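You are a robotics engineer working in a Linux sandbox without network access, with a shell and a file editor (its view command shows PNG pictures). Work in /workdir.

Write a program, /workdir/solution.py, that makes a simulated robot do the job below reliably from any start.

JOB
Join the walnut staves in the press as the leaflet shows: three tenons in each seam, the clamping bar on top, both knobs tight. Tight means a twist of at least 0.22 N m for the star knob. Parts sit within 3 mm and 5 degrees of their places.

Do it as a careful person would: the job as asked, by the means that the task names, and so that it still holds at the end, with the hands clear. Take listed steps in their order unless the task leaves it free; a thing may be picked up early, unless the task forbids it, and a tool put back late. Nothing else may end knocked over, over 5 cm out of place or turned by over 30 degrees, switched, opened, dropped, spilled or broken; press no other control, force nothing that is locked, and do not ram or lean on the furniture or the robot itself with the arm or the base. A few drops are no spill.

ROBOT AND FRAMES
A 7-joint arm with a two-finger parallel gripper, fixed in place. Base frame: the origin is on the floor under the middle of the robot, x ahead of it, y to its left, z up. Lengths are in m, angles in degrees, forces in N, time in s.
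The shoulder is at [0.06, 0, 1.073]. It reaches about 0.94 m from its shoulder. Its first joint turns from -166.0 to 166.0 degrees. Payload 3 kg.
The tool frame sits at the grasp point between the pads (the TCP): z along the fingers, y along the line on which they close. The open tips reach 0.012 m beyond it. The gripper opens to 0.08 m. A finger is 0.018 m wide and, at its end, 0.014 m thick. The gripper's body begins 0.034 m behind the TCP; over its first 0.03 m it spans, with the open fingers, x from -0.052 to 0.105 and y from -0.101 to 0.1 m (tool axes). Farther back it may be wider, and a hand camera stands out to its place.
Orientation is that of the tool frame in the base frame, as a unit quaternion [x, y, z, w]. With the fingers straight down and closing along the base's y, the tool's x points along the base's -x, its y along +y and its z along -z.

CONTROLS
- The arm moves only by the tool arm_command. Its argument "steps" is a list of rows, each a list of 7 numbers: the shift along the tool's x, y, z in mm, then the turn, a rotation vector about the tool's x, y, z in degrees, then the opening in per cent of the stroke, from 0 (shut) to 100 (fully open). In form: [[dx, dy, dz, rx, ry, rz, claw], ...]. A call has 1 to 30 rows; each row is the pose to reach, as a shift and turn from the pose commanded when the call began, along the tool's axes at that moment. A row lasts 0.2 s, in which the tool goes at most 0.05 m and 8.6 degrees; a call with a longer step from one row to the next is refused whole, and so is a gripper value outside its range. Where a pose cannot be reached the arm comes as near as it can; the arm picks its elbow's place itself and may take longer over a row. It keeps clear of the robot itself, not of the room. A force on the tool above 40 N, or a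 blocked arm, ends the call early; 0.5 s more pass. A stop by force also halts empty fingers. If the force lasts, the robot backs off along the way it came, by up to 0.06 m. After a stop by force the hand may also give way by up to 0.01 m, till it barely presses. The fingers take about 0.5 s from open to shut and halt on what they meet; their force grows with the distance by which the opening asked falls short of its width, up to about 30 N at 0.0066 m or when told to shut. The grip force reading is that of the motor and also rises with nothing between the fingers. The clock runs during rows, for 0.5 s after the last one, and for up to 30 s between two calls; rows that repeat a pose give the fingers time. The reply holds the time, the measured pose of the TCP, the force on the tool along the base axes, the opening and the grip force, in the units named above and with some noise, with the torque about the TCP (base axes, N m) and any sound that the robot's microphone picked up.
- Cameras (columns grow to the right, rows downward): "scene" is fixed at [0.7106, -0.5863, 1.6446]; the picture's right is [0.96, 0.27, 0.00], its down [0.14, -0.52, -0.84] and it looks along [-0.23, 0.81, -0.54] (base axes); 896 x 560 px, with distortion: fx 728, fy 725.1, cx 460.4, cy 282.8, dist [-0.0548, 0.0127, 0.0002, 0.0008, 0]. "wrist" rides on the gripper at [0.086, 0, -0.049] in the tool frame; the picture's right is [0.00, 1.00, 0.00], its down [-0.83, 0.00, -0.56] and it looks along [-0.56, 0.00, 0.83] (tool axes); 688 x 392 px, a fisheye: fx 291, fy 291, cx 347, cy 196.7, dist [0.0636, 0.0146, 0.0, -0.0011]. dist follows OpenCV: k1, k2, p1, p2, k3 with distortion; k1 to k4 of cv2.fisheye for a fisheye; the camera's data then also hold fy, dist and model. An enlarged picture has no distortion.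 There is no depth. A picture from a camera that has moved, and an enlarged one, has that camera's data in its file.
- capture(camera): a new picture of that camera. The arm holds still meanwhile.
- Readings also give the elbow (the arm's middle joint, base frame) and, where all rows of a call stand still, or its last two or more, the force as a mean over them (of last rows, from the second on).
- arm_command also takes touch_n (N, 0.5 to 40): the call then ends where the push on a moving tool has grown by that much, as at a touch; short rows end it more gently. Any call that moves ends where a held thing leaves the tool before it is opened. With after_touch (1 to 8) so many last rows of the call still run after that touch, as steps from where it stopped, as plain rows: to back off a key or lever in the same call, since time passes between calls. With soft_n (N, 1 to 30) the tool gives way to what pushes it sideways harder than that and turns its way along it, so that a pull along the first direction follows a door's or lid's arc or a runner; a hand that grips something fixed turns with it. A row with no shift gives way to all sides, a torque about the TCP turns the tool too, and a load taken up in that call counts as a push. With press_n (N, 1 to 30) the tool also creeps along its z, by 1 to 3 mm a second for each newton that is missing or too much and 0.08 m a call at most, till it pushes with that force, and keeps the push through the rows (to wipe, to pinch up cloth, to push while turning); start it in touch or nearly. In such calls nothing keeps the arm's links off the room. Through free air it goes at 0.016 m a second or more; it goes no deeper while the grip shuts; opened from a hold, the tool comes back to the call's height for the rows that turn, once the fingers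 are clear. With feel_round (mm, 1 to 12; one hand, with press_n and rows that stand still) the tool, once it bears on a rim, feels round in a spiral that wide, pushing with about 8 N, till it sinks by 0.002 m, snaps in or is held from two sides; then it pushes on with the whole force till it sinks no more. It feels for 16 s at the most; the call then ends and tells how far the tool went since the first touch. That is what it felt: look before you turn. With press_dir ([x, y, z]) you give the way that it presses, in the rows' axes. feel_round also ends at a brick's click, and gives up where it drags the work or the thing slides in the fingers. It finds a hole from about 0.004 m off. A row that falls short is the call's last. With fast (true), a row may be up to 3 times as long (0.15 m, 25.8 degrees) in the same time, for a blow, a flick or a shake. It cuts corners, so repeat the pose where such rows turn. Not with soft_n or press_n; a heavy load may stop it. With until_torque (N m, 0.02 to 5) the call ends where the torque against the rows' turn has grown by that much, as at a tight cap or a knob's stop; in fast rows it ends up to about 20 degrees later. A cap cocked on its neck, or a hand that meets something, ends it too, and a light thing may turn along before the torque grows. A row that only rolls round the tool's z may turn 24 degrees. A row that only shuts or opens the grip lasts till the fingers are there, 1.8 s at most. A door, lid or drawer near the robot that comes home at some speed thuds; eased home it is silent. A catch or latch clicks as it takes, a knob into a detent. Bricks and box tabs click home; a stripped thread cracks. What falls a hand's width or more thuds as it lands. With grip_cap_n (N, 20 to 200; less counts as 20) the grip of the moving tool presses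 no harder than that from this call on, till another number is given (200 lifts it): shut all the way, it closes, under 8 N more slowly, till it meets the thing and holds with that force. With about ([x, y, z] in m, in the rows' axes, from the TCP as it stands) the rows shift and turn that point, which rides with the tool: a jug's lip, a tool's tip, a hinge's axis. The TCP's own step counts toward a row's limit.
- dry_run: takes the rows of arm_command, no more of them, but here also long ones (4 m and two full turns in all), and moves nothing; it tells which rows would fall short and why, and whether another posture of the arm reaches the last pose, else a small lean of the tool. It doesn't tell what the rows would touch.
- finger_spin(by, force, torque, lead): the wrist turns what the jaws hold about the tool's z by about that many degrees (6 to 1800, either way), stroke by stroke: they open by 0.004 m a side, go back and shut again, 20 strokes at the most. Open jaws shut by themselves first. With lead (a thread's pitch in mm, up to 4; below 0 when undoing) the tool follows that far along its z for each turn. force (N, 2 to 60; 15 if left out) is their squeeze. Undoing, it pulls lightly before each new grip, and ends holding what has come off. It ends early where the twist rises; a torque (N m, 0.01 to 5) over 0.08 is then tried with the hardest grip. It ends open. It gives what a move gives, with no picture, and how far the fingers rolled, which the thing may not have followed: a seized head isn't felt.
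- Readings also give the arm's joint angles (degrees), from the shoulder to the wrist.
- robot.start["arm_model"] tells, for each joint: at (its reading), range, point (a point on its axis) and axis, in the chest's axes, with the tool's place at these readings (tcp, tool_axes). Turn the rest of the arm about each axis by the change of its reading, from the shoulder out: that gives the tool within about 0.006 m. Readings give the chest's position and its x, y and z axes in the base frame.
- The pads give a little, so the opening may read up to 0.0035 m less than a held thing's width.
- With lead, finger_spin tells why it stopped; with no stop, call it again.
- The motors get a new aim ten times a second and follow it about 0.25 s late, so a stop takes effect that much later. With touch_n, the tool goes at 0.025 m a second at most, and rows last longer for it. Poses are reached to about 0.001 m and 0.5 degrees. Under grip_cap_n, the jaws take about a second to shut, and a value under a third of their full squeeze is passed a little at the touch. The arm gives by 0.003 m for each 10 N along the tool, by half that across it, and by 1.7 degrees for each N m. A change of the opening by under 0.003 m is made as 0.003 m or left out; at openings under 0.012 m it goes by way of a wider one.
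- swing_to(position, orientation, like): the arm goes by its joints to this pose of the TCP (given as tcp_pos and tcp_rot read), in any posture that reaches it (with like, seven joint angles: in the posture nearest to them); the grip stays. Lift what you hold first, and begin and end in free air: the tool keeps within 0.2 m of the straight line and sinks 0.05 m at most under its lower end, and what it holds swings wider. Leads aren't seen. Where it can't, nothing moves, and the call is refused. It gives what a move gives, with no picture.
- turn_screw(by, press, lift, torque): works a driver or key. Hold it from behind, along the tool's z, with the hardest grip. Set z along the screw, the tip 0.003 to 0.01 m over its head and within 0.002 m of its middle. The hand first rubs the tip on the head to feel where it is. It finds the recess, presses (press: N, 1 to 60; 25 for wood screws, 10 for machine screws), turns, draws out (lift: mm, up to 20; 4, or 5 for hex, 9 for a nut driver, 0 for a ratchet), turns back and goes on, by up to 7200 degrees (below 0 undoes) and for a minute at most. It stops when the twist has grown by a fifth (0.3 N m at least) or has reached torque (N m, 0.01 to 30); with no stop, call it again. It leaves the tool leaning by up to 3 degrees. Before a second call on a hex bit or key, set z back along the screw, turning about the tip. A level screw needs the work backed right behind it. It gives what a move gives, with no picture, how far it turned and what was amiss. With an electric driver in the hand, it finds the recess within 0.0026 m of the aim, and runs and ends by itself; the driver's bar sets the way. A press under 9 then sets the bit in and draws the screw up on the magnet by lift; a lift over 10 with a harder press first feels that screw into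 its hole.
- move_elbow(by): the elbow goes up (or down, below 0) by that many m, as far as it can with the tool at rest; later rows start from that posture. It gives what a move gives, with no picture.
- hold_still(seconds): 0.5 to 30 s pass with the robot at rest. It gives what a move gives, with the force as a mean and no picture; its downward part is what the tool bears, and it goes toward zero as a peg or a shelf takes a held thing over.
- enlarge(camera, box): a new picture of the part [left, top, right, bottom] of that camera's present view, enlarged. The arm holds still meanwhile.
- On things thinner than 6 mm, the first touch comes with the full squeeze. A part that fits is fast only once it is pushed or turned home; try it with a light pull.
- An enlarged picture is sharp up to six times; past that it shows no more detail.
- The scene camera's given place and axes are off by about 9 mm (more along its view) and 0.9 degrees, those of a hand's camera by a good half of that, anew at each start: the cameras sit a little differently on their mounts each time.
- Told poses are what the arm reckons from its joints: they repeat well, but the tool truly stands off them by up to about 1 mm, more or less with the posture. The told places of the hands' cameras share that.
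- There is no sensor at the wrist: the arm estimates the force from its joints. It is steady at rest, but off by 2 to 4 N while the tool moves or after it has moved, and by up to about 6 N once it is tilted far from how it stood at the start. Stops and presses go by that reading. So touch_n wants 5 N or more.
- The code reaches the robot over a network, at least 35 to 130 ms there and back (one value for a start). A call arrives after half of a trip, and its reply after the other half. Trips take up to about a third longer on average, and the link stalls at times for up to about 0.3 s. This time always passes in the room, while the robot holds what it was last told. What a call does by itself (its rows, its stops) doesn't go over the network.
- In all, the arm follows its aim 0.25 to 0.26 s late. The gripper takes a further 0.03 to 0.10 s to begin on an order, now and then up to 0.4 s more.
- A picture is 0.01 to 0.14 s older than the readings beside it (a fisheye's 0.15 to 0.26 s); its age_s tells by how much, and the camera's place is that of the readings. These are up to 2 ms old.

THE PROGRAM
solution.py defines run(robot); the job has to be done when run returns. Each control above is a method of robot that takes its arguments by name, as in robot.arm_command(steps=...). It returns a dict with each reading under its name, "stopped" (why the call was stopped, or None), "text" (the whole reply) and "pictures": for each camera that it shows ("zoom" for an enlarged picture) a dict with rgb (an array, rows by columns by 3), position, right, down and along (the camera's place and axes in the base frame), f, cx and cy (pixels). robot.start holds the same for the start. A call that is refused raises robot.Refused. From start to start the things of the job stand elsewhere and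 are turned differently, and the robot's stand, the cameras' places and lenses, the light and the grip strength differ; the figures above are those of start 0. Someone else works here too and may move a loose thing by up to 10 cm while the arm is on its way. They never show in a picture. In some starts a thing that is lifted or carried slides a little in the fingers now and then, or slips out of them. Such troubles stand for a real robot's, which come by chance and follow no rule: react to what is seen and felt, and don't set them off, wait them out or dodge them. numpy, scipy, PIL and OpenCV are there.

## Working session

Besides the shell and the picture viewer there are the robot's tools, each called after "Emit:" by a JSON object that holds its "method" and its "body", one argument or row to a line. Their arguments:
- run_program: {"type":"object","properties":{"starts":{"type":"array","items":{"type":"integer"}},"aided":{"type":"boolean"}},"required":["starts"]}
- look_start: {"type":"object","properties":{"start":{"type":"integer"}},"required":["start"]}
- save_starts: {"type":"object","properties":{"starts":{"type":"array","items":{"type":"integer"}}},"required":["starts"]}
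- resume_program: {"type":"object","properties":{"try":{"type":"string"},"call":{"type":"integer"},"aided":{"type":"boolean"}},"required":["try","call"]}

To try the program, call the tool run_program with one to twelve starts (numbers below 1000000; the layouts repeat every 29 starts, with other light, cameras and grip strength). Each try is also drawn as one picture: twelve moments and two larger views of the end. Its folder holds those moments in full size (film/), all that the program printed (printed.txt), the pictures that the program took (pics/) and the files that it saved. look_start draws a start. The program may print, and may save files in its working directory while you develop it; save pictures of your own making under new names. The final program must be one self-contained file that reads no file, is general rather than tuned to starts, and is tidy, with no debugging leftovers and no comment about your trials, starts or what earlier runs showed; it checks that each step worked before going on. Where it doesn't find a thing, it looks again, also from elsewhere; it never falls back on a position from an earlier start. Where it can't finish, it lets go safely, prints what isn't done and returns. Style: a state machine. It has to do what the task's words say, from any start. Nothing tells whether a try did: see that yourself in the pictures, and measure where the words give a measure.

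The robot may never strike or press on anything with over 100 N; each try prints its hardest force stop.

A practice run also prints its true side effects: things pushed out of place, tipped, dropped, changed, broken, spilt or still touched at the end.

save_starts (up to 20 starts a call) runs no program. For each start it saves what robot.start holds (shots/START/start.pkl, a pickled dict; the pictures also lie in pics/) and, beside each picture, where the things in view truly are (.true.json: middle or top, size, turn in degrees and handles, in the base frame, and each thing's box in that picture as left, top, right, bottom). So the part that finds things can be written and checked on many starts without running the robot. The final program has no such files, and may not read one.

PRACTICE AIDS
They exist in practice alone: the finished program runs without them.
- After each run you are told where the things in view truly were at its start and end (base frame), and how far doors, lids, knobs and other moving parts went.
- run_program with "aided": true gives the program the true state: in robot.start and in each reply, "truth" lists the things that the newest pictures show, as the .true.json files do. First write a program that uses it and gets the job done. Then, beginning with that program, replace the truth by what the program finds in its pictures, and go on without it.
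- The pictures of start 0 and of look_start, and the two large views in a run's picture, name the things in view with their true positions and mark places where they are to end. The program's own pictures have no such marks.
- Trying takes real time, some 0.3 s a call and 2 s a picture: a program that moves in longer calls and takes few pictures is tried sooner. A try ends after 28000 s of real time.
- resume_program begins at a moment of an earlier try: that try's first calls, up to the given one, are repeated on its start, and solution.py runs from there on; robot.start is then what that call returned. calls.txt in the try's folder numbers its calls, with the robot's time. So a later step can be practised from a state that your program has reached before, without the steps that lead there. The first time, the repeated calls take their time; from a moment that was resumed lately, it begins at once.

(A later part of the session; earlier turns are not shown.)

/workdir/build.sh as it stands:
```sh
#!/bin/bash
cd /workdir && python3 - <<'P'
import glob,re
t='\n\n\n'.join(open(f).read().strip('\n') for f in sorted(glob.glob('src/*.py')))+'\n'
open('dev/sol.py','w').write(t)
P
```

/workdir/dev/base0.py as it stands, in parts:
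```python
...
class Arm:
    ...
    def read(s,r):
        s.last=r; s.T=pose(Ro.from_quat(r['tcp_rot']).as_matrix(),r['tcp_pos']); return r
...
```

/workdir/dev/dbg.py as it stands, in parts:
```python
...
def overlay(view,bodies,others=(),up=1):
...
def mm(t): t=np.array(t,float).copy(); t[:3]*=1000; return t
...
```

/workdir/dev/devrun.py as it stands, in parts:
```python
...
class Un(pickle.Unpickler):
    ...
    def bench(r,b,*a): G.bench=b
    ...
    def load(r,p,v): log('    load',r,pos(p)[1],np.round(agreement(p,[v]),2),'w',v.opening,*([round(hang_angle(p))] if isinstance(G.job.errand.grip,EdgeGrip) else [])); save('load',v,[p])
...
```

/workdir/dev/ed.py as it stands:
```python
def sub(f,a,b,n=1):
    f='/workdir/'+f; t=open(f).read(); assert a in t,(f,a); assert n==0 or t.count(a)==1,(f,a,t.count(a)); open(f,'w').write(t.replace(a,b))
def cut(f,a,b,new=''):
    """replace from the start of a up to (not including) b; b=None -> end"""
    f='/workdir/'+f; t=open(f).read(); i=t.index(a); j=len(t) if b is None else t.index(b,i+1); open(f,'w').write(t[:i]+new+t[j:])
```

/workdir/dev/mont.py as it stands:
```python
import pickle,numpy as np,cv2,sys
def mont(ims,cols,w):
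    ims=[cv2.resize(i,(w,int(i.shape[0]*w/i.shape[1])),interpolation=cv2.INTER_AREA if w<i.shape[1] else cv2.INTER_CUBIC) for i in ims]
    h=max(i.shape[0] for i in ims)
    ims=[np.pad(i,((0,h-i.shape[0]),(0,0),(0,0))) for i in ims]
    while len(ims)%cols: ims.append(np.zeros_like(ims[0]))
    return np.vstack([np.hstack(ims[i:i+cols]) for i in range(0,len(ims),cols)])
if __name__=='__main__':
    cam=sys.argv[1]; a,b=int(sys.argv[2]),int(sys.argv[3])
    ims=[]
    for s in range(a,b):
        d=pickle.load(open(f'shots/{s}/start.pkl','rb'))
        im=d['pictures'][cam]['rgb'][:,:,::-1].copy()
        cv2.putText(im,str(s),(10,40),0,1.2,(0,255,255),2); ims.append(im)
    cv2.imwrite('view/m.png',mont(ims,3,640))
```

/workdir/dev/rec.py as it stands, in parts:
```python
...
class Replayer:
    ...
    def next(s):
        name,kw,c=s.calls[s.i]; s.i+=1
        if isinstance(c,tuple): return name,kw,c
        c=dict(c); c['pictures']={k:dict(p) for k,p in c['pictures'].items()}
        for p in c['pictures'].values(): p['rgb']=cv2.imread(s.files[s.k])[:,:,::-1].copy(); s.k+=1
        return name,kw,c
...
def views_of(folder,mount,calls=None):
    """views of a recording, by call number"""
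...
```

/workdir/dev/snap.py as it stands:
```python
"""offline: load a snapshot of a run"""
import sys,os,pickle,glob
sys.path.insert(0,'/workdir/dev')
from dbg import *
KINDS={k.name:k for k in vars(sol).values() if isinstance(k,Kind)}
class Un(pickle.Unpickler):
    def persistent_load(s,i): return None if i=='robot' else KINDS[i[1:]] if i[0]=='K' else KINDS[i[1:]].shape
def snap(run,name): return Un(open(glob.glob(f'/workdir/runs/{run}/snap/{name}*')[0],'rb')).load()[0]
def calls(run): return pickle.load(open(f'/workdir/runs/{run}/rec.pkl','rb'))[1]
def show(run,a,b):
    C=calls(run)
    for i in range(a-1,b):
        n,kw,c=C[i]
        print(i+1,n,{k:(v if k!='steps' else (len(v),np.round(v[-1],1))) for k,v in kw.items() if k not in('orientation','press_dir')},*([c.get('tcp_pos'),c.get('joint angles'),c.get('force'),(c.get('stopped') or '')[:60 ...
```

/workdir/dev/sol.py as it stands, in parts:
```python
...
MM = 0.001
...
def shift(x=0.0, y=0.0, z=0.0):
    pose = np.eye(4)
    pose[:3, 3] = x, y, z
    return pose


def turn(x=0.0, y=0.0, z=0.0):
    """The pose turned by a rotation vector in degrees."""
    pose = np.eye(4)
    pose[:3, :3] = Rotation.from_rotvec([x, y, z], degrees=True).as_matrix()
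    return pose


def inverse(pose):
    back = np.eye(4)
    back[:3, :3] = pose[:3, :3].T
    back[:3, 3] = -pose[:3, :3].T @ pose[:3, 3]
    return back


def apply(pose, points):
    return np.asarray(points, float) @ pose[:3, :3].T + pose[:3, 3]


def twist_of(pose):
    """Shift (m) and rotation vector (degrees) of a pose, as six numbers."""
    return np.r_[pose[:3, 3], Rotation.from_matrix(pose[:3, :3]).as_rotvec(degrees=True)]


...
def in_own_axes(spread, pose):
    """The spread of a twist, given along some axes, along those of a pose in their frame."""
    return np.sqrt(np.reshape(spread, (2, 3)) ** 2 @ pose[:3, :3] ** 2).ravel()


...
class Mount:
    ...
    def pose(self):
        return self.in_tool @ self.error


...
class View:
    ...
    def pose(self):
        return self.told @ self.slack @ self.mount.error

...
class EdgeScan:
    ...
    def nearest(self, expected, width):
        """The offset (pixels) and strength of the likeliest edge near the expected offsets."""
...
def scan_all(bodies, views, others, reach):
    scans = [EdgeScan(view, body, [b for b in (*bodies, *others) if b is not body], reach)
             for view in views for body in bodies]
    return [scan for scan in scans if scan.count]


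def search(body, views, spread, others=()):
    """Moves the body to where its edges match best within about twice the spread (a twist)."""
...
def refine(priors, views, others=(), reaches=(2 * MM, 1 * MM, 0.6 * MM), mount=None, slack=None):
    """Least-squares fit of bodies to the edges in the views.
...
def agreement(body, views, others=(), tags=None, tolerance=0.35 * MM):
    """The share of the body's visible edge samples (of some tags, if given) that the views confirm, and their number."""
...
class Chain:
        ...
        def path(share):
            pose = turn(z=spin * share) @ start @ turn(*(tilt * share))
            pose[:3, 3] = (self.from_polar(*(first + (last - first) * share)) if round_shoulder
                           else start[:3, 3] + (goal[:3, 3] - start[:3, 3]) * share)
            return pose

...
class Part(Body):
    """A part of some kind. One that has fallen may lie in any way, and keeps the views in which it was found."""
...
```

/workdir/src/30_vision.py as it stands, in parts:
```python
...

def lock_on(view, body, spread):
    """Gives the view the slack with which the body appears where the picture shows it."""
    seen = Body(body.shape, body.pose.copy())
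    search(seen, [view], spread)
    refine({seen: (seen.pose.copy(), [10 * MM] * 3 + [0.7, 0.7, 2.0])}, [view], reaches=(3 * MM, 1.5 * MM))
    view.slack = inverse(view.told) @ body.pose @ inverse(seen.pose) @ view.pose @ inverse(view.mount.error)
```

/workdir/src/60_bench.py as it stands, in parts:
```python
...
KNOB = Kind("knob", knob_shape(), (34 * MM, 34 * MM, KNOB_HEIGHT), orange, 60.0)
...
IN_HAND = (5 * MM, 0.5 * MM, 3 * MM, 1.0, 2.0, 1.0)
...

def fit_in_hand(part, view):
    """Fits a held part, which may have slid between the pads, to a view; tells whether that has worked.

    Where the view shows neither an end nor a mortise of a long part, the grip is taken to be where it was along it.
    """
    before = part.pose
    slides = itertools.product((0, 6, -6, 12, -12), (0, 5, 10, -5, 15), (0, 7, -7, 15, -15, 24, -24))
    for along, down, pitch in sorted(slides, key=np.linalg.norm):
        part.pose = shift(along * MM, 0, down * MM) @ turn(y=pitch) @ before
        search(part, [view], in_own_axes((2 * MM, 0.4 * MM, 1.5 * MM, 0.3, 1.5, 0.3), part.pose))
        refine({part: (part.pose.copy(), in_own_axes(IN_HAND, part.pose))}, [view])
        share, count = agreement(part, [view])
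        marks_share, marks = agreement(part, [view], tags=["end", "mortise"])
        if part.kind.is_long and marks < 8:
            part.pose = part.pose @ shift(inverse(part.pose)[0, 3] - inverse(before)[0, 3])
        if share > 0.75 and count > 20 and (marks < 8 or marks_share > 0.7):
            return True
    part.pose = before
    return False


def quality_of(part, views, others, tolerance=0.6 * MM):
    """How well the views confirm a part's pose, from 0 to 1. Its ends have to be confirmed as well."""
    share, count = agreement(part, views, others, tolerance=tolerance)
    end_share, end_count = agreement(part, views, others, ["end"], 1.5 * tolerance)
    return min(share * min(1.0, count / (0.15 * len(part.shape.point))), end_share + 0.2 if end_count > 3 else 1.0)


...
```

View /tmp/a.png

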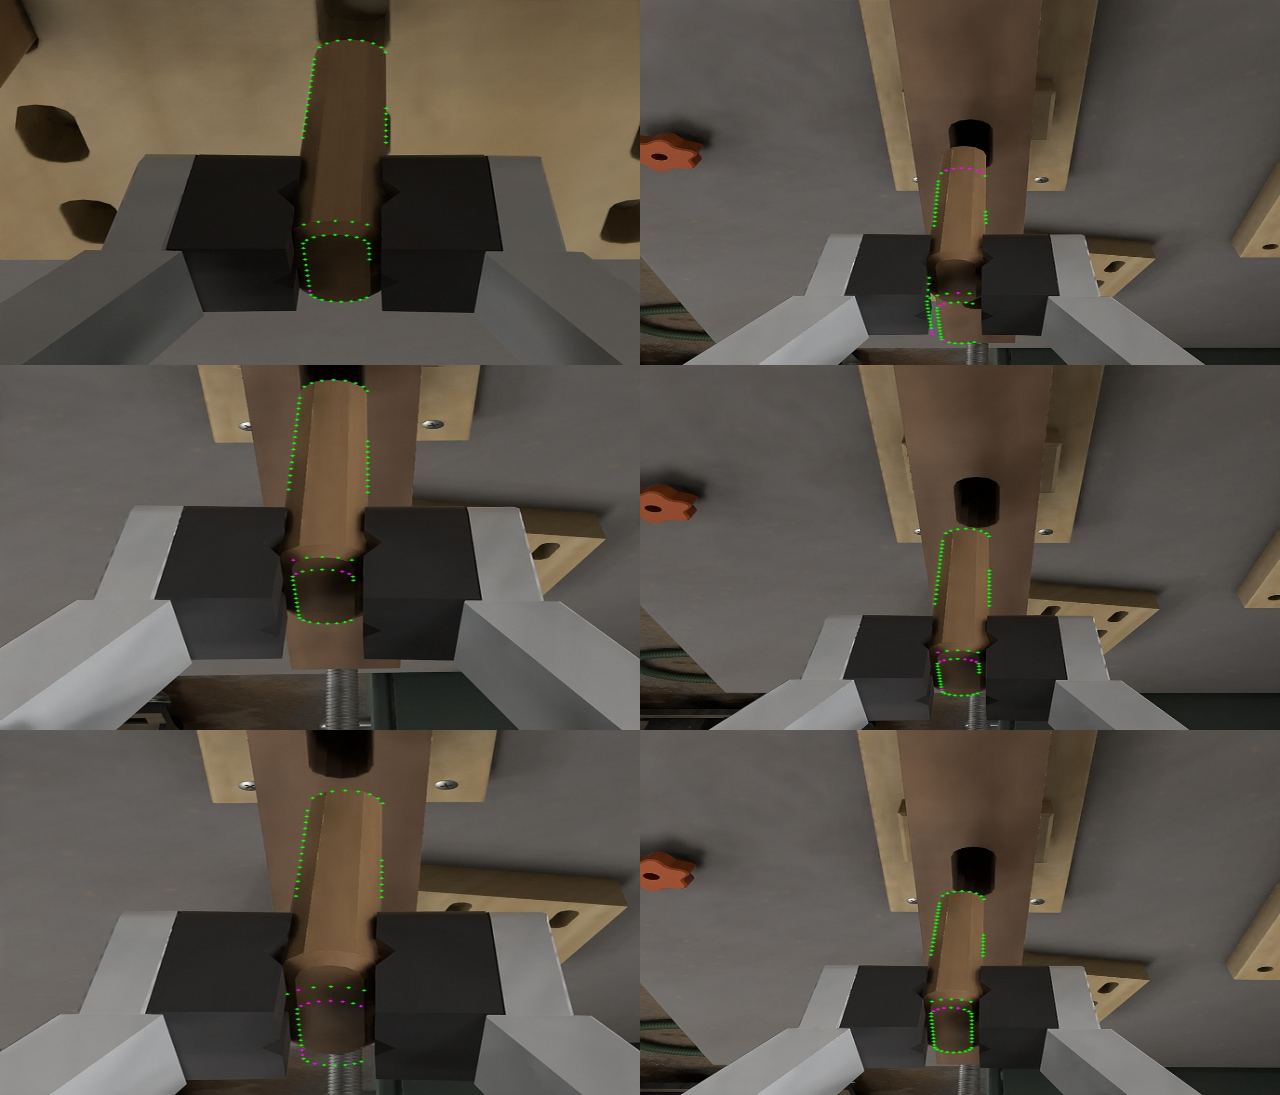

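```bash
cd /workdir; grep -h " stock " runs/019*/log.txt runs/020*/log.txt | awk '{k=$4; q=$NF; b=int(q*20)/20; h[k" "b]++} END{for(x in h) print x":"h[x]}' | sort | tr '\n' ';'; echo; cat > dev/t_hand.py <<'P'
"""collect in-hand views: (run, call, kind, before pose, view, logged result, later touch)"""
from snap import *
import rec,re
out=[]
for run in sorted(glob.glob('/workdir/runs/0[12][0-9]_*')):
    name=os.path.basename(run)
    if int(name[:3])<19 or not os.path.exists(run+'/rec.pkl'): continue
    lines=open(run+'/log.txt').read().split('\n'); items=[]
    for f in glob.glob(run+'/snap/*'):
        n,st=os.path.basename(f)[:-4].split('_',1)
        if st in('aim','check_load','set_down') : items.append((int(n),st,f))
    if not items: continue
    V=None
    for n,st,f in sorted(items):
        try: job=Un(open(f,'rb')).load()[0]
        except Exception as e: continue
        p=job.bench.held
        if p.kind is KNOB and st=='aim': continue
        if V is None: V=rec.views_of(run,job.eyes.mount,{n+1 for n,_,_ in items})
        if n+1 not in V: continue
        k=[i for i,l in enumerate(lines) if l.startswith(f'[{n+1} ') and ' load ' in l]
        if not k: continue
        touch=next((l for l in lines[k[0]:k[0]+6] if ' touch ' in l),'') if st=='aim' else ''
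        v=V[n+1]; v.images={}
        out.append(dict(run=name,call=n+1,state=st,kind=p.kind.name,before=p.pose.copy(),hold=job.errand.grip.hold,view=v,log=lines[k[0]],touch=touch))
pickle.dump(out,open('/tmp/hand.pkl','wb')); print(len(out))
for o in out:
    r=re.findall(r'[-\d.]+',o['log'].split('load')[1]); r=list(map(float,r[:8])); b=mm(twist_of(o['hold']@o['before']))
    if r[6]<0.93 or (o['state']=='aim' and np.abs(np.array(r[:6])-b).max()>1.5): print(o['run'],o['call'],o['kind'][:5],o['state'],b.round(1),r,o['touch'].split('touch')[-1][:24])
P
python3 dev/t_hand.py 2>&1 | sed 's/  */ /g' | cut -c1-170
```

```text
bar 0.55:3;bar 0.75:4;bar 0.7:6;bar 0.85:5;bar 0.8:4;bar 0.95:30;bar 0.9:14;bar 1:8;first 0.95:2;inner 0.85:2;inner 0.95:30;inner 0.9:16;inner 1:6;knob 0.45:10;knob 0.4:1;knob 0.55:22;knob 0.5:14;knob 0.65:25;knob 0.6:14;knob 0.75:19;knob 0.7:33;knob 0.85:6;knob 0.8:3;last 0.8:1;last 0.95:48;last 0.9:6;last 1:16;rack 0.65:2;rack 0.75:1;rack 0.7:1;rack 0.85:2;rack 0.8:2;rack 0.95:35;rack 0.9:12;rack 1:19;stave 0.75:1;stave 0.85:5;stave 0.95:25;stave 0.9:14;stave 1:4;
374
019_start66 241 tenon aim [-1.7 0. -1.7 0.3 -0.2 0. ] [-1.35, 0.05, -3.64, 0.0, -0.37, -0.17, 0.95, 65.0] [-0.5 0.4 -3.1 0.2 0
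019_start72 298 inner aim [ 0.5 0.3 -0.1 -0.3 -0.2 0. ] [0.5, 0.28, -0.12, -0.19, -0.13, 0.03, 0.92, 84.0] [-0.3 0.1 -3.2 0.1 -0
019_start73 234 tenon aim [-1.2 -0. -1.7 0.6 -0.4 0.2] [-0.85, 0.04, -4.22, -0.05, -0.18, -0.13, 1.0, 66.0] [ 0.4 -0.1 -3.5 -0. 0
019_start73 338 tenon aim [-0.7 0.1 -1.4 -0.7 0. -0.2] [-0.53, 0.06, -4.55, -0.09, -0.26, 0.0, 0.97, 67.0] [-0.4 0.1 -3. -0.3 0
019_start74 153 tenon aim [-1.2 0.1 -1.4 -0.1 -0.1 0.1] [-1.12, 0.14, -4.11, -0.24, -0.29, 0.04, 1.0, 66.0] [-0.2 0.3 -3.3 -0.2 -0
019_start74 208 tenon aim [-0.5 0.3 -1.2 -1.1 0.1 0. ] [-0.32, 0.15, -2.95, -0.52, 0.13, 0.06, 1.0, 66.0] [-0.1 -0.1 -3.2 0.1 -0
019_start74 239 tenon aim [-0.8 0.2 -1.2 -0.5 -0.2 0.2] [-0.73, 0.17, -3.82, -0.39, -0.17, 0.12, 0.98, 66.0] [ 0.2 0.4 -3.2 -0. 0
020_start20 227 tenon aim [-1.4 -0.1 -1.2 0.7 0.1 -0. ] [-0.97, -0.07, -2.85, 0.07, 0.03, -0.08, 0.98, 65.0] [ 0.1 0.3 -3.4 0.1 0
020_start21 184 tenon aim [-1.5 -0.3 -1.3 0.5 -0. 0.1] [-1.32, -0.3, -3.92, 0.12, -0.03, 0.07, 0.98, 64.0] [ 0.1 -0.1 -3.1 0.1 0
020_start21 227 tenon aim [-0.6 -0.3 -3.6 0.1 -0. -0.1] [-0.54, -0.24, -6.08, -0.1, -0.23, -0.1, 1.0, 71.0] [ 0.2 0.6 -3.2 0.3 0
020_start21 326 tenon aim [-0.9 -0.3 -1.5 0.2 -0.2 0.2] [-1.38, -1.11, 1.84, 1.39, -0.89, 0.18, 0.82, 67.0] [ -0. 0.6 -12.2 -0.
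020_start21 335 tenon aim [-3.7 -0.3 -6.3 0.4 -4.9 -0. ] [-4.03, -0.2, -6.47, 0.3, -5.13, -0.03, 0.9, 68.0] [ -1.3 0.7 -21.9 0.
020_start21 341 tenon check_load [-4. -0.2 -6.5 0.3 -5.1 -0. ] [-3.95, -0.37, -3.05, 0.14, -2.18, -0.4, 0.83, 60.0] 
020_start21 344 tenon aim [-4. -0.4 -3. 0.1 -2.2 -0.4] [-4.19, -0.08, -5.54, -0.27, 1.47, -0.3, 0.94, 70.0] [ 0.5 0. -2. -0.3 0
020_start21 365 tenon aim [-0.9 -0.2 -1.5 -0.1 -0.2 0.2] [-0.77, -0.23, -3.33, -0.15, -0.29, -0.23, 0.98, 66.0] [ -0.7 0.9 -22.8 -0.
020_start25 210 tenon aim [-0.9 -0. -1.5 0.1 -0.1 -0.1] [-0.71, -0.02, -1.45, 0.1, -0.1, 0.03, 0.9, 70.0] [ 0.1 -0.4 -2.9 0.1 -0
020_start25 295 tenon check_load [-0.5 0.2 0.3 -0.1 0.1 -0.2] [0.63, -0.26, 0.12, 0.52, 1.46, 0.81, 0.92, 66.0] 
020_start25 299 tenon aim [ 0.6 -0.3 0.1 0.5 1.5 0.8] [-1.39, -0.07, -1.21, 0.49, -0.02, 0.29, 0.99, 71.0] [ 0. -0.5 -2.9 0. -0
020_start3 115 knob check_load [-0.4 -0.6 -0.5 -0.1 0.2 0.2] [-0.4, -0.6, -0.51, -0.11, 0.2, 0.21, 0.18, 174.0] 
020_start3 125 knob set_down [-0.4 -0.6 -0.5 -0.1 0.2 0.2] [-0.4, -0.6, -0.51, -0.11, 0.2, 0.21, 0.36, 170.0] 
020_start3 173 tenon aim [-0.2 -0.1 -1.8 0.7 -0.3 0.2] [0.19, -0.02, -3.51, 0.26, -0.1, -0.06, 1.0, 66.0] [-0.1 0. -3.2 -0.1 -0
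020_start3 363 tenon aim [-0.8 -0.1 -1.6 0.6 -0.2 -0. ] [-0.66, -0.01, -4.35, 0.25, -0.27, 0.04, 0.97, 65.0] [-0.3 -0.7 -3.2 -0. 0
020_start3 377 tenon check_load [-0.2 0.4 0. -0.3 0. 0.2] [1.34, -0.12, -0.08, 0.45, -1.46, -0.09, 0.92, 66.0] 
020_start3 381 tenon aim [ 1.3 -0.1 -0.1 0.4 -1.5 -0.1] [-0.79, -0.05, -1.43, 0.4, -0.28, 0.01, 0.98, 64.0] [ 0.6 0.9 -3.1 -0.1 0
```

```bash
cd /workdir; cat > dev/t_hand2.py <<'P'
from snap import *
import time
D=pickle.load(open('/tmp/hand.pkl','rb'))
def fitness(part,view,tol=0.15*MM):
    sc=scan_all([part],[view],(),1*MM)
    if not sc: return 0
    sc=sc[0]; w=np.maximum(0.7,tol*sc.scale); off,st=sc.nearest(np.zeros(sc.count),w)
    return float(sc.weight@(st*np.exp(-0.5*(off/w)**2))/sc.weight.sum())
for run,call in (('020_start21',317),('020_start21',326),('020_start21',332),('020_start21',335),('020_start21',341),('020_start21',344),('020_start25',295),('020_start3',377)):
    o=[o for o in D if o['run']==run and o['call']==call][0]; v=o['view']
    before=[q for q in D if q['run']==run and q['call']==326][0]['before'] if run.endswith('21') else o['before']
    part=Part(TENON,before); part.held=True; T=[]; t=time.time()
    for along,down,pitch in itertools.product((0,6,-6,12,-12),(0,4,8,-4),(0,8,-8,16,-16,24,-24)):
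        part.pose=shift(along*MM,0,down*MM)@turn(y=pitch)@before
        search(part,[v],in_own_axes((2*MM,0.2*MM,1.5*MM,0.2,2.5,0.2),part.pose))
        refine({part:(part.pose.copy(),in_own_axes(IN_HAND,part.pose))},[v])
        T.append((fitness(part,v),agreement(part,[v]),agreement(part,[v],tags=['end'])[0],part.pose))
    print(run,call,f'{time.time()-t:.1f}s')
    for f,a,e,p in sorted(T,key=lambda t:-t[0])[:5]: print('   ',round(f,3),np.round(a,2),round(e,2),mm(twist_of(o['hold']@p)).round(1),'tip',mm(apply(p,(0,0,-0.04))).round(1))
    part.pose=max(T,key=lambda t:t[0])[-1]; cv2.imwrite(f'/tmp/h{call}.png',overlay(v,[part]))
ims=[cv2.imread(f'/tmp/h{n}.png') for n in (326,332,335,341)]
cv2.imwrite('/tmp/a.png',np.hstack([i[100:,194:494] for i in ims]))
P
python3 dev/t_hand2.py | sed 's/  */ /g'
```

```text
020_start21 317 1.5s
 0.913 [ 0.98 63. ] 0.98 [-0.9 -0.3 -1.5 0.2 -0.2 0.2] tip [-0.8 0.1 37.5]
 0.913 [ 0.98 63. ] 0.98 [-0.9 -0.3 -1.5 0.2 -0.2 0.2] tip [-0.8 0.1 37.5]
 0.913 [ 0.98 63. ] 0.98 [-0.9 -0.3 -1.5 0.2 -0.2 0.2] tip [-0.8 0.1 37.5]
 0.913 [ 0.98 63. ] 0.98 [-0.9 -0.3 -1.5 0.2 -0.2 0.2] tip [-0.8 0.1 37.5]
 0.912 [ 0.98 63. ] 0.98 [-0.9 -0.3 -1.5 0.2 -0.1 0.2] tip [-0.8 0.1 37.5]
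020_start21 326 1.5s
 0.836 [ 0.94 71. ] 0.9 [-0.7 -0.3 -7.7 -0.1 -0.1 -0.4] tip [-0.6 0.3 43.7]
 0.834 [ 0.96 72. ] 0.93 [-0.8 -0.2 -7.8 -0.2 -0.3 -0.4] tip [-0.6 0.3 43.8]
 0.832 [ 0.96 72. ] 0.93 [-0.9 -0.2 -7.8 -0.2 -0.3 -0.3] tip [-0.7 0.3 43.8]
 0.832 [ 0.97 72. ] 0.95 [-0.9 -0.2 -7.8 -0.2 -0.3 -0.3] tip [-0.7 0.3 43.8]
 0.756 [ 0.96 73. ] 0.93 [-4. -0.1 -8.6 -0.3 -5.4 -0.2] tip [-0.3 0.3 44.5]
020_start21 332 1.5s
 0.86 [ 0.99 67. ] 0.98 [-0.9 -0.3 -5.7 0.4 -0.2 -0. ] tip [-0.8 -0. 41.7]
 0.859 [ 0.99 67. ] 0.98 [-0.9 -0.3 -5.7 0.4 -0.2 -0. ] tip [-0.8 -0. 41.7]
 0.858 [ 0.99 67. ] 0.98 [-0.8 -0.3 -5.6 0.5 -0.1 -0. ] tip [-0.7 -0. 41.6]
 0.858 [ 0.99 67. ] 0.98 [-1. -0.3 -5.7 0.4 -0.2 -0. ] tip [-0.8 -0. 41.7]
 0.759 [ 0.91 67. ] 0.85 [-3.9 -0.2 -6.3 0.3 -5.3 -0.2] tip [-0.1 0. 42.2]
020_start21 335 1.2s
 0.841 [ 1. 68.] 1.0 [-1.1 -0.3 -5.8 0.4 -0.2 -0.1] tip [-0.9 0. 41.8]
 0.839 [ 1. 68.] 1.0 [-1.1 -0.3 -5.8 0.4 -0.2 -0.1] tip [-0.9 0. 41.8]
 0.838 [ 1. 68.] 1.0 [-1.1 -0.3 -5.8 0.4 -0.2 -0.1] tip [-0.9 0. 41.8]
 0.838 [ 1. 68.] 1.0 [-1.1 -0.3 -5.8 0.4 -0.2 -0.1] tip [-1. 0. 41.8]
 0.722 [ 0.88 68. ] 0.81 [-4.1 -0.2 -6.5 0.3 -5.2 -0. ] tip [-0.5 -0. 42.4]
020_start21 341 1.2s
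 0.84 [ 0.98 65. ] 0.98 [-0.3 -0.2 -4.5 -0.1 6.8 -0.2] tip [-5.1 0.3 40.2]
 0.835 [ 0.98 65. ] 0.98 [-0.3 -0.2 -4.4 -0.1 6.8 -0.3] tip [-5. 0.3 40.2]
 0.835 [ 0.98 65. ] 0.98 [-0.2 -0.2 -4.4 -0.1 6.9 -0.2] tip [-5. 0.3 40.1]
 0.835 [ 0.98 65. ] 0.98 [-0.2 -0.2 -4.4 -0.1 6.9 -0.2] tip [-5. 0.3 40.1]
 0.835 [ 0.98 65. ] 0.98 [-0.2 -0.2 -4.4 -0.1 6.8 -0.2] tip [-5. 0.3 40.1]
020_start21 344 1.3s
 0.846 [ 0.98 65. ] 0.98 [-0.3 -0.2 -4.5 -0.1 6.8 -0.3] tip [-5. 0.3 40.2]
 0.845 [ 0.98 65. ] 0.98 [-0.1 -0.2 -4.4 -0.1 6.9 -0.3] tip [-4.9 0.3 40.1]
 0.841 [ 0.98 65. ] 0.98 [-0.4 -0.2 -4.5 -0.1 6.7 -0.3] tip [-5.1 0.3 40.3]
 0.84 [ 0.98 65. ] 0.98 [-0.3 -0.2 -4.5 -0.1 6.8 -0.3] tip [-5.1 0.3 40.2]
 0.835 [ 0.98 65. ] 0.98 [-0.4 -0.2 -4.5 -0.1 6.9 -0.2] tip [-5.2 0.3 40.2]
020_start25 295 1.3s
 0.91 [ 0.98 64. ] 0.98 [-1.5 -0.1 -1.3 0.7 -0. 0. ] tip [-1.5 -0.4 37.3]
 0.909 [ 0.98 64. ] 0.98 [-1.5 -0.1 -1.3 0.7 -0.1 -0. ] tip [-1.5 -0.4 37.3]
 0.878 [ 0.98 64. ] 0.98 [-1.8 -0.1 -1.4 0.7 0.1 -0.1] tip [-1.9 -0.4 37.4]
 0.809 [ 0.91 64. ] 0.88 [ 0.5 -0.2 0.1 0.7 1.4 -0.3] tip [-0.5 -0.3 35.9]
 0.806 [ 0.91 66. ] 0.88 [ 1.7 -0.2 -0.7 0.7 4.9 -0.1] tip [-1.8 -0.3 36.6]
020_start3 377 1.4s
 0.901 [ 0.98 64. ] 0.98 [-1. -0.1 -1.6 0.8 -0.3 -0.2] tip [-0.8 -0.5 37.6]
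 0.901 [ 0.98 64. ] 0.98 [-1. -0.1 -1.6 0.8 -0.3 -0.1] tip [-0.8 -0.5 37.6]
 0.9 [ 0.98 64. ] 0.98 [-1. -0.1 -1.6 0.8 -0.3 -0.1] tip [-0.8 -0.5 37.6]
 0.813 [ 0.91 64. ] 0.88 [ 0.9 -0.1 -0.3 0.5 -1.2 -0.2] tip [ 1.8 -0.2 36.3]
 0.759 [ 0.84 63. ] 0.8 [-4.4 -0.1 -2.5 0.7 -5.4 0.1] tip [-0.6 -0.5 38.4]
```

View /tmp/a.png

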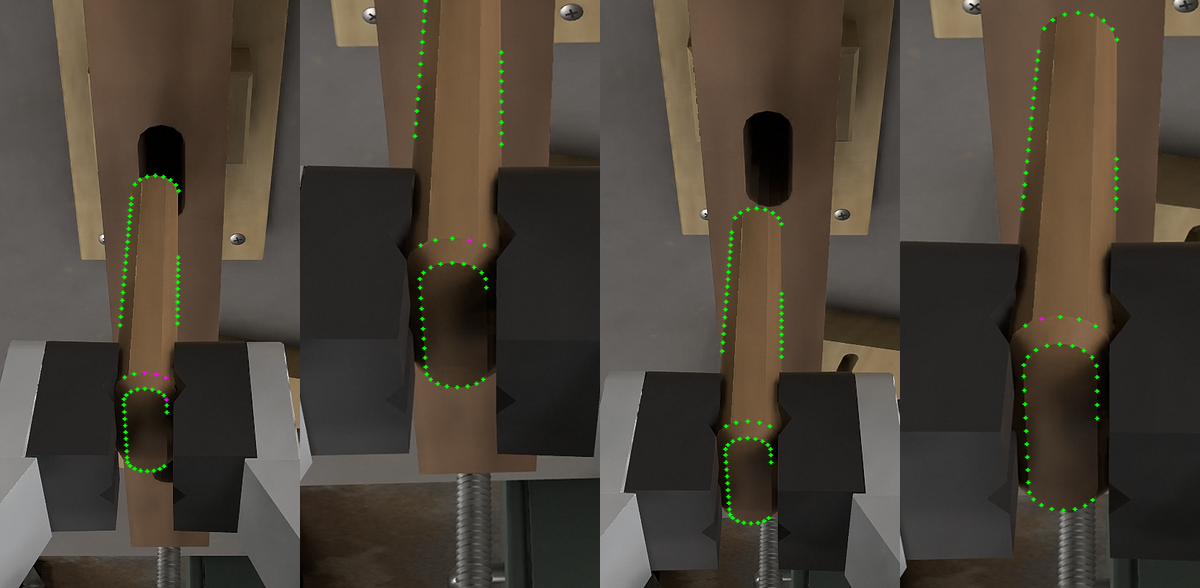

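```bash
cd /workdir; cat > /tmp/e1.py <<'P'
from ed import *
cut('src/60_bench.py','def fit_in_hand(','def quality_of(','''def fit_in_hand(part, view):
    """Fits a held part, which may have slid between the pads, to a view; tells whether that has worked.

    Where the view shows neither an end nor a mortise of a long part, the grip is taken to be where it was along it.
    """
    before, trials = part.pose, []
    for slide in itertools.product((0, 6, -6, 12, -12), (0, 4, 8, -4), (0, 8, -8, 16, -16, 24, -24)):
        part.pose = shift(slide[0] * MM, 0, slide[1] * MM) @ turn(y=slide[2]) @ before
        search(part, [view], in_own_axes((2 * MM, 0.3 * MM, 1.5 * MM, 0.3, 2.5, 0.3), part.pose))
        refine({part: (part.pose.copy(), in_own_axes(IN_HAND, part.pose))}, [view])
        if part.kind.is_long and agreement(part, [view], tags=["end", "mortise"])[1] < 8:
            part.pose = part.pose @ shift(inverse(part.pose)[0, 3] - inverse(before)[0, 3])
        trials.append((sharpness(part, view) - 2 * np.linalg.norm((part.pose - before)[:3, 3]), part.pose))
    part.pose = max(trials, key=lambda trial: trial[0])[1]
    if agreement(part, [view])[0] > 0.75:
        return True
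    part.pose = before
    return False


''')
sub('src/30_vision.py','''def lock_on(''','''def sharpness(body, view, tolerance=0.15 * MM):
    """How exactly the body's visible edge samples lie on strong edges of a view, from 0 to 1."""
    for scan in scan_all([body], [view], (), 1 * MM):
        width = np.maximum(0.7, tolerance * scan.scale)
        offset, strength = scan.nearest(np.zeros(scan.count), width)
        return scan.weight @ (strength * np.exp(-0.5 * (offset / width) ** 2)) / max(scan.weight.sum(), 20)
    return 0.0


def lock_on(''')
P
PYTHONPATH=dev python3 /tmp/e1.py; ./build.sh; cat > dev/t_hand3.py <<'P'
from snap import *
import time,re
D=pickle.load(open('/tmp/hand.pkl','rb')); T=collections.defaultdict(list)
for o in D[int(sys.argv[1])::2]:
    part=Part(KINDS[o['kind']],o['before']); part.held=True; t=time.time(); ok=fit_in_hand(part,o['view']); T[o['kind']].append(time.time()-t); o['view'].images={}
    r=np.array(list(map(float,re.findall(r'[-\d.]+',o['log'].split('load')[1])[:8]))); n=mm(twist_of(o['hold']@part.pose))
    if not ok or np.abs(n-r[:6]).max()>0.6: print(o['run'],o['call'],o['kind'][:5],o['state'],ok,r,n.round(1),round(sharpness(part,o['view']),2),np.round(agreement(part,[o['view']]),2),flush=True)
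print({k:round(np.mean(v),1) for k,v in T.items()})
P
export OMP_NUM_THREADS=1 OPENBLAS_NUM_THREADS=1; (python3 dev/t_hand3.py 0 > /tmp/o0 & python3 dev/t_hand3.py 1 > /tmp/o1; wait); cat /tmp/o0 /tmp/o1 | sed 's/  */ /g'
```

```text
019_start69 109 first aim True [-0.02 -0.11 -0.26 -0.1 -0.6 -0.21 0.94 84. ] [-0.2 -0.1 -0.2 -0.2 0.1 -0. ] 0.83 [ 1. 84.]
019_start72 157 tenon aim True [ 0.49 0.28 -0.45 -0.68 0.31 -0.03 0.98 64. ] [-0.4 0.3 -1.2 -0.7 -0.3 -0.1] 0.8 [ 0.98 64. ]
020_start21 74 first check_load True [-0.2 -0.21 -0.23 -0.23 -0.22 -0.09 0.99 86. ] [-0.8 -0.2 -0.3 0.1 -0.2 -0.1] 0.8 [ 1. 86.]
020_start21 332 tenon check_load True [-3.67 -0.25 -6.26 0.4 -4.95 -0.03 0.94 66. ] [-0.9 -0.3 -5.7 0.5 -0.2 -0. ] 0.86 [ 0.98 66. ]
020_start21 341 tenon check_load True [-3.95 -0.37 -3.05 0.14 -2.18 -0.4 0.83 60. ] [-0.4 -0.2 -4.5 -0.1 6.7 -0.3] 0.84 [ 0.98 65. ]
020_start23 327 inner check_load True [ 0.43 0.3 0.24 -0.21 0.22 -0.22 1. 66. ] [-11.1 0.3 0.3 0.2 0.3 -0.2] 0.83 [ 1. 53.]
020_start24 207 tenon check_load True [ 1.05 -0.38 -0.64 1. 0.83 0.12 0.98 54. ] [-0.1 -0.3 -1.4 1. 0.1 -0.3] 0.93 [ 1. 55.]
020_start25 295 tenon check_load True [ 0.63 -0.26 0.12 0.52 1.46 0.81 0.92 66. ] [-1.5 -0.1 -1.3 0.7 -0. -0.1] 0.91 [ 0.98 64. ]
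020_start25 368 last check_load True [-0.55 -0.01 -0.92 0.28 -0.02 -0.16 1. 52. ] [-0.6 0. -0.9 -0.3 -0. -0.2] 0.97 [ 1. 52.]
020_start3 115 knob check_load False [ -0.4 -0.6 -0.51 -0.11 0.2 0.21 0.18 174. ] [-0.4 -0.6 -0.5 -0.1 0.2 0.2] 0.2 [ 0.18 174. ]
020_start3 377 tenon check_load True [ 1.34 -0.12 -0.08 0.45 -1.46 -0.09 0.92 66. ] [-1. -0.1 -1.6 0.8 -0.3 -0.2] 0.9 [ 0.98 64. ]
{'bar': np.float64(1.4), 'tenon': np.float64(1.3), 'first outer stave': np.float64(1.4), 'inner stave': np.float64(1.4), 'last outer stave': np.float64(1.2), 'knob': np.float64(2.3)}
019_start62 175 inner aim True [ 0.35 0.29 0.04 -0.02 -0.46 -0.05 0.98 55. ] [-6.5 0.3 0. 0.7 -0.4 -0. ] 0.9 [ 1. 47.]
019_start62 238 tenon aim True [-0.65 -0.35 -1.68 0.62 0.24 0.59 0.98 64. ] [-0.8 -0.3 -1.8 0.7 0.2 -0. ] 0.77 [ 0.9 70. ]
020_start21 77 first aim True [-0.25 -0.26 -0.25 -0.01 -0.21 -0.1 0.95 86. ] [-0.6 -0.3 -0.3 0.6 -0.2 -0.1] 0.81 [ 0.97 86. ]
020_start21 326 tenon aim True [-1.38 -1.11 1.84 1.39 -0.89 0.18 0.82 67. ] [-0.8 -0.2 -7.8 -0.1 -0.2 -0.3] 0.84 [ 0.94 71. ]
020_start21 335 tenon aim True [-4.03 -0.2 -6.47 0.3 -5.13 -0.03 0.9 68. ] [-1.1 -0.3 -5.8 0.4 -0.2 -0.1] 0.84 [ 1. 68.]
020_start21 344 tenon aim True [-4.19 -0.08 -5.54 -0.27 1.47 -0.3 0.94 70. ] [-0.3 -0.2 -4.5 -0.1 6.8 -0.4] 0.85 [ 0.98 65. ]
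020_start3 125 knob set_down False [ -0.4 -0.6 -0.51 -0.11 0.2 0.21 0.36 170. ] [-0.4 -0.6 -0.5 -0.1 0.2 0.2] 0.25 [ 0.36 170. ]
{'first outer stave': np.float64(1.4), 'tenon': np.float64(1.3), 'inner stave': np.float64(1.4), 'last outer stave': np.float64(1.2), 'knob': np.float64(2.2), 'bar': np.float64(1.4)}
```

```bash
cd /workdir; python3 - <<'P'
import cv2,numpy as np
r='runs/020_start3/ov/'
ims=[cv2.imread(r+n+'.jpg') for n in ('111_confirm','115_load','125_load')]
ims=[cv2.resize(i,(420,420)) for i in ims]
cv2.imwrite('/tmp/a.png',np.hstack(ims))
P
```

```text
(no output)
```

View /tmp/a.png

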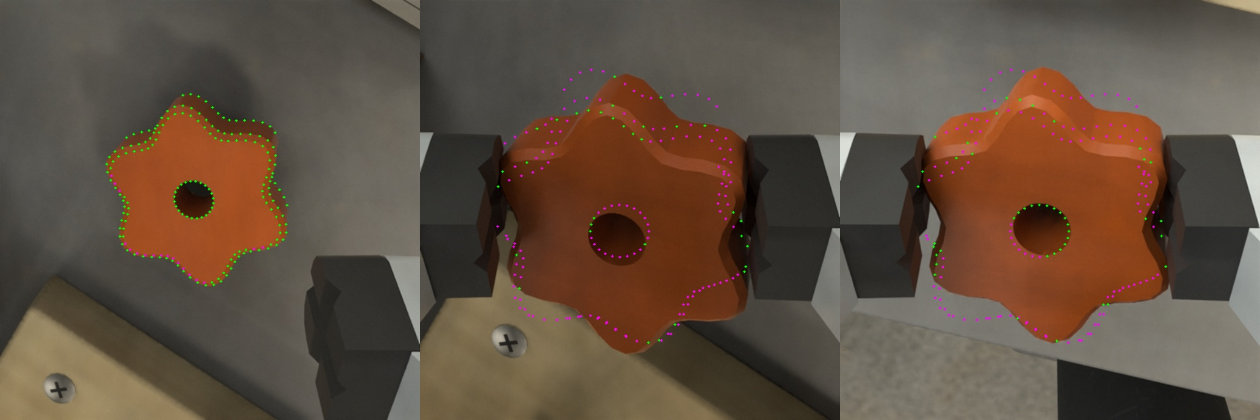

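```bash
cd /workdir; cat > /tmp/e1.py <<'P'
from ed import *
cut('src/30_vision.py','def sharpness(','def lock_on(','''def evidence(body, view, tolerance=0.15 * MM):
    """The body's visible edge samples that lie exactly on strong edges of a view count for it, the others against it."""
    total = 0.0
    for scan in scan_all([body], [view], (), 1 * MM):
        width = np.maximum(0.7, tolerance * scan.scale)
        offset, strength = scan.nearest(np.zeros(scan.count), width)
        total += scan.weight @ (strength * np.exp(-0.5 * (offset / width) ** 2) - 0.4)
    return total


''')
sub('src/60_bench.py','''    before, trials = part.pose, []
''','''    before, trials = part.pose, []
    rocking = 7.0 if part.kind is KNOB else 0.3
''')
sub('src/60_bench.py','1.5 * MM, 0.3, 2.5, 0.3), part.pose))','1.5 * MM, rocking, 2.5, rocking), part.pose))')
sub('src/60_bench.py','sharpness(part, view) - 2 * np.linalg.norm((part.pose - before)[:3, 3])','evidence(part, view) - 0.2 * np.linalg.norm((part.pose - before)[:3, 3]) / MM')
sub('dev/t_hand3.py','sharpness(','evidence(')
P
PYTHONPATH=dev python3 /tmp/e1.py; ./build.sh; export OMP_NUM_THREADS=1 OPENBLAS_NUM_THREADS=1; (python3 dev/t_hand3.py 0 > /tmp/o0 & python3 dev/t_hand3.py 1 > /tmp/o1; wait); cat /tmp/o0 /tmp/o1 | sed 's/  */ /g' | grep -v float
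```

```text
019_start69 109 first aim True [-0.02 -0.11 -0.26 -0.1 -0.6 -0.21 0.94 84. ] [-0.2 -0.1 -0.2 -0.2 0.1 -0. ] 35.95 [ 1. 84.]
019_start72 157 tenon aim True [ 0.49 0.28 -0.45 -0.68 0.31 -0.03 0.98 64. ] [-0.4 0.3 -1.2 -0.7 -0.3 -0.1] 25.7 [ 0.98 64. ]
020_start21 332 tenon check_load True [-3.67 -0.25 -6.26 0.4 -4.95 -0.03 0.94 66. ] [-0.9 -0.3 -5.7 0.5 -0.2 -0. ] 30.25 [ 0.98 66. ]
020_start21 341 tenon check_load True [-3.95 -0.37 -3.05 0.14 -2.18 -0.4 0.83 60. ] [-0.4 -0.2 -4.5 -0.1 6.7 -0.3] 28.28 [ 0.98 65. ]
020_start24 114 tenon check_load True [-1.22 -0.36 -1.34 0.87 -0.17 -0.25 0.98 54. ] [ 5.2 -0.2 2. 1.4 -2.7 -0.2] 28.26 [ 0.93 81. ]
020_start24 207 tenon check_load True [ 1.05 -0.38 -0.64 1. 0.83 0.12 0.98 54. ] [-0.1 -0.3 -1.4 1. 0.1 -0.3] 29.16 [ 1. 55.]
020_start25 295 tenon check_load True [ 0.63 -0.26 0.12 0.52 1.46 0.81 0.92 66. ] [-1.5 -0.1 -1.3 0.7 -0. -0.1] 32.66 [ 0.98 64. ]
020_start25 368 last check_load True [-0.55 -0.01 -0.92 0.28 -0.02 -0.16 1. 52. ] [-0.6 0. -0.9 -0.3 -0. -0.2] 29.58 [ 1. 52.]
020_start3 115 knob check_load True [ -0.4 -0.6 -0.51 -0.11 0.2 0.21 0.18 174. ] [ -0.4 -2.1 -0.6 5.7 -11.4 -11.5] 59.57 [ 0.99 171. ]
020_start3 377 tenon check_load True [ 1.34 -0.12 -0.08 0.45 -1.46 -0.09 0.92 66. ] [-1. -0.1 -1.6 0.8 -0.3 -0.2] 32.09 [ 0.98 64. ]
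019_start62 238 tenon aim True [-0.65 -0.35 -1.68 0.62 0.24 0.59 0.98 64. ] [-0.8 -0.3 -1.8 0.7 0.2 -0. ] 25.9 [ 0.9 70. ]
019_start69 256 tenon aim True [-0.17 -0.14 -0.59 0.13 -0.15 -0.44 1. 69. ] [ 2.1 -0.1 0.7 0.4 -1.5 -0.2] 32.74 [ 1. 73.]
020_start21 77 first aim True [-0.25 -0.26 -0.25 -0.01 -0.21 -0.1 0.95 86. ] [-0.6 -0.3 -0.3 0.6 -0.2 -0.1] 35.09 [ 0.97 86. ]
020_start21 326 tenon aim True [-1.38 -1.11 1.84 1.39 -0.89 0.18 0.82 67. ] [-0.9 -0.2 -7.8 -0.2 -0.3 -0.3] 31.23 [ 0.96 72. ]
020_start21 335 tenon aim True [-4.03 -0.2 -6.47 0.3 -5.13 -0.03 0.9 68. ] [-1.1 -0.3 -5.8 0.4 -0.2 -0.1] 29.82 [ 1. 68.]
020_start21 344 tenon aim True [-4.19 -0.08 -5.54 -0.27 1.47 -0.3 0.94 70. ] [-0.3 -0.2 -4.5 -0.1 6.8 -0.4] 29.15 [ 0.98 65. ]
020_start3 125 knob set_down True [ -0.4 -0.6 -0.51 -0.11 0.2 0.21 0.36 170. ] [ 0.2 -1.6 -2.5 3.1 -6.3 -11. ] 63.6 [ 0.98 178. ]
```

```bash
cd /workdir; cat > /tmp/e1.py <<'P'
from ed import *
sub('src/30_vision.py','''        total += scan.weight @ (strength * np.exp(-0.5 * (offset / width) ** 2) - 0.4)
''','''        total += scan.weight @ (strength * np.exp(-0.5 * (offset / width) ** 2) - 0.4) / math.sqrt(scan.weight.sum())
''')
sub('src/60_bench.py','evidence(part, view) - 0.2 *','evidence(part, view) - 0.03 *')
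P
PYTHONPATH=dev python3 /tmp/e1.py; ./build.sh; export OMP_NUM_THREADS=1 OPENBLAS_NUM_THREADS=1; (python3 dev/t_hand3.py 0 > /tmp/o0 & python3 dev/t_hand3.py 1 > /tmp/o1; wait); cat /tmp/o0 /tmp/o1 | sed 's/  */ /g' | grep -v float | cut -c1-150
```

```text
019_start69 109 first aim True [-0.02 -0.11 -0.26 -0.1 -0.6 -0.21 0.94 84. ] [-0.2 -0.1 -0.2 -0.2 0.1 -0. ] 3.92 [ 1. 84.]
019_start72 157 tenon aim True [ 0.49 0.28 -0.45 -0.68 0.31 -0.03 0.98 64. ] [-0.4 0.3 -1.2 -0.7 -0.3 -0.1] 3.21 [ 0.98 64. ]
020_start21 332 tenon check_load True [-3.67 -0.25 -6.26 0.4 -4.95 -0.03 0.94 66. ] [-0.9 -0.3 -5.7 0.5 -0.2 -0. ] 3.72 [ 0.98 66. ]
020_start21 341 tenon check_load True [-3.95 -0.37 -3.05 0.14 -2.18 -0.4 0.83 60. ] [-0.4 -0.2 -4.5 -0.1 6.7 -0.3] 3.51 [ 0.98 65. ]
020_start24 207 tenon check_load True [ 1.05 -0.38 -0.64 1. 0.83 0.12 0.98 54. ] [-0.1 -0.3 -1.4 1. 0.1 -0.3] 3.93 [ 1. 55.]
020_start25 295 tenon check_load True [ 0.63 -0.26 0.12 0.52 1.46 0.81 0.92 66. ] [-1.5 -0.1 -1.3 0.7 -0. -0.1] 4.08 [ 0.98 64. ]
020_start25 368 last check_load True [-0.55 -0.01 -0.92 0.28 -0.02 -0.16 1. 52. ] [-0.6 0. -0.9 -0.3 -0. -0.2] 4.1 [ 1. 52.]
020_start3 115 knob check_load True [ -0.4 -0.6 -0.51 -0.11 0.2 0.21 0.18 174. ] [ -0.4 -2.1 -0.6 5.7 -11.4 -11.5] 5.1 [ 0.99 171. ]
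020_start3 377 tenon check_load True [ 1.34 -0.12 -0.08 0.45 -1.46 -0.09 0.92 66. ] [-1. -0.1 -1.6 0.8 -0.3 -0.2] 4.01 [ 0.98 64. ]
019_start62 238 tenon aim True [-0.65 -0.35 -1.68 0.62 0.24 0.59 0.98 64. ] [-0.8 -0.3 -1.8 0.7 0.2 -0. ] 3.1 [ 0.9 70. ]
020_start21 77 first aim True [-0.25 -0.26 -0.25 -0.01 -0.21 -0.1 0.95 86. ] [-0.6 -0.3 -0.3 0.6 -0.2 -0.1] 3.78 [ 0.97 86. ]
020_start21 326 tenon aim True [-1.38 -1.11 1.84 1.39 -0.89 0.18 0.82 67. ] [-0.9 -0.2 -7.8 -0.2 -0.3 -0.3] 3.68 [ 0.96 72. ]
020_start21 335 tenon aim True [-4.03 -0.2 -6.47 0.3 -5.13 -0.03 0.9 68. ] [-1.1 -0.3 -5.8 0.4 -0.2 -0.1] 3.62 [ 1. 68.]
020_start21 344 tenon aim True [-4.19 -0.08 -5.54 -0.27 1.47 -0.3 0.94 70. ] [-0.3 -0.2 -4.5 -0.1 6.8 -0.4] 3.62 [ 0.98 65. ]
020_start23 135 tenon check_load True [-0.88 0.35 -1.12 -0.94 0.15 0.36 0.97 69. ] [ 0.1 0.3 -0.4 -0.9 0.8 0.5] 3.48 [ 0.97 69. ]
020_start3 125 knob set_down True [ -0.4 -0.6 -0.51 -0.11 0.2 0.21 0.36 170. ] [ 0.2 -1.6 -2.5 3.1 -6.3 -11. ] 5.37 [ 0.98 178. ]
```

```bash
cd /workdir; ls shots/0 shots/0/pics; python3 - <<'P'
import json
d=json.load(open('/workdir/shots/0/pics/000_scene.true.json'))
d=d if isinstance(d,list) else d.get('things',d)
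for t in d:
    if 'knob' in t['name'] or 'bar' in t['name']: print(t)
P
cat dev/dbg.py
```

```text
shots/0:
pics
start.pkl

shots/0/pics:
000_scene.json
000_scene.png
000_scene.true.json
000_wrist.json
000_wrist.png
000_wrist.true.json
{'name': 'maple clamping bar', 'centre': [0.366, 0.494, 0.751], 'size': [0.39, 0.032, 0.022], 'yaw': -48.0, 'tilt': 0, 'foot_top_z': [0.74, 0.762], 'box': [395, 307, 494, 421]}
{'name': 'star knob', 'centre': [0.205, 0.531, 0.751], 'size': [0.042, 0.038, 0.023], 'yaw': -28.0, 'tilt': 0, 'foot_top_z': [0.74, 0.763], 'box': [362, 329, 382, 346]}
{'name': 'star knob', 'centre': [0.387, 0.362, 0.751], 'size': [0.042, 0.038, 0.023], 'yaw': 141.0, 'tilt': 0, 'foot_top_z': [0.74, 0.763], 'box': [420, 396, 443, 416]}
import numpy as np, cv2, pickle, sys
sys.path.insert(0,'/workdir/dev')
import sol
from sol import *
from mont import mont
np.set_printoptions(precision=3,suppress=True,linewidth=170)
def overlay(view,bodies,others=(),up=1):
    im=view.rgb[:,:,::-1].copy()
    if up!=1: im=cv2.resize(im,None,fx=up,fy=up,interpolation=cv2.INTER_CUBIC)
    for b in bodies:
        oth=[o for o in (*bodies,*others) if o is not b]
        if view.lens.fisheye is not None:
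            pose=view.in_camera(b); i,loc=b.shape.facing(inverse(pose)[:3,3]); px=view.lens.project(apply(pose,loc)); ok=np.ones(len(px),bool)
        else:
            s=EdgeScan(view,b,oth,1.5*MM)
            if not s.count: continue
            pose=view.in_camera(b); i,loc=b.shape.facing(inverse(pose)[:3,3])
            px=view.lens.project(apply(pose,loc[np.isin(i,s.index)])); ok=s.matched(0.35*MM)
        for p,o in zip(px,ok):
            if abs(p).max()<5000: cv2.circle(im,tuple(int(v) for v in np.rint(((p+.5)*up-.5)*16)),24,(0,255,0) if o else (255,0,255),-1,cv2.LINE_AA,4)
    return im
def mm(t): t=np.array(t,float).copy(); t[:3]*=1000; return t
def ortho(view,frame,z,xr,yr,res):
    xs=np.arange(xr[0],xr[1],res)+res/2; ys=np.arange(yr[1],yr[0],-res)-res/2
    X,Y=np.meshgrid(xs,ys); P=apply(frame,np.stack([X,Y,0*X],-1)); P[...,2]=z
    px=view.pixels(P); im=sample(view.rgb,px)[:,:,::-1].copy(); im[~view.lens.inside(px)]=0
    return im
def grid(im,xr,yr,res,step):
    for k in range(int(np.ceil(xr[0]/step)),int(xr[1]/step)+1):
        c=int((k*step-xr[0])/res); im[::4,min(c,im.shape[1]-1)]=(255,255,0); cv2.putText(im,f'{k*step*1000:.0f}',(c+1,10),0,0.35,(255,255,0))
    for k in range(int(np.ceil(yr[0]/step)),int(yr[1]/step)+1):
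        c=int((yr[1]-k*step)/res); im[min(c,im.shape[0]-1),::4]=(255,255,0); cv2.putText(im,f'{k*step*1000:.0f}',(1,c-1),0,0.35,(255,255,0))
    return im
```

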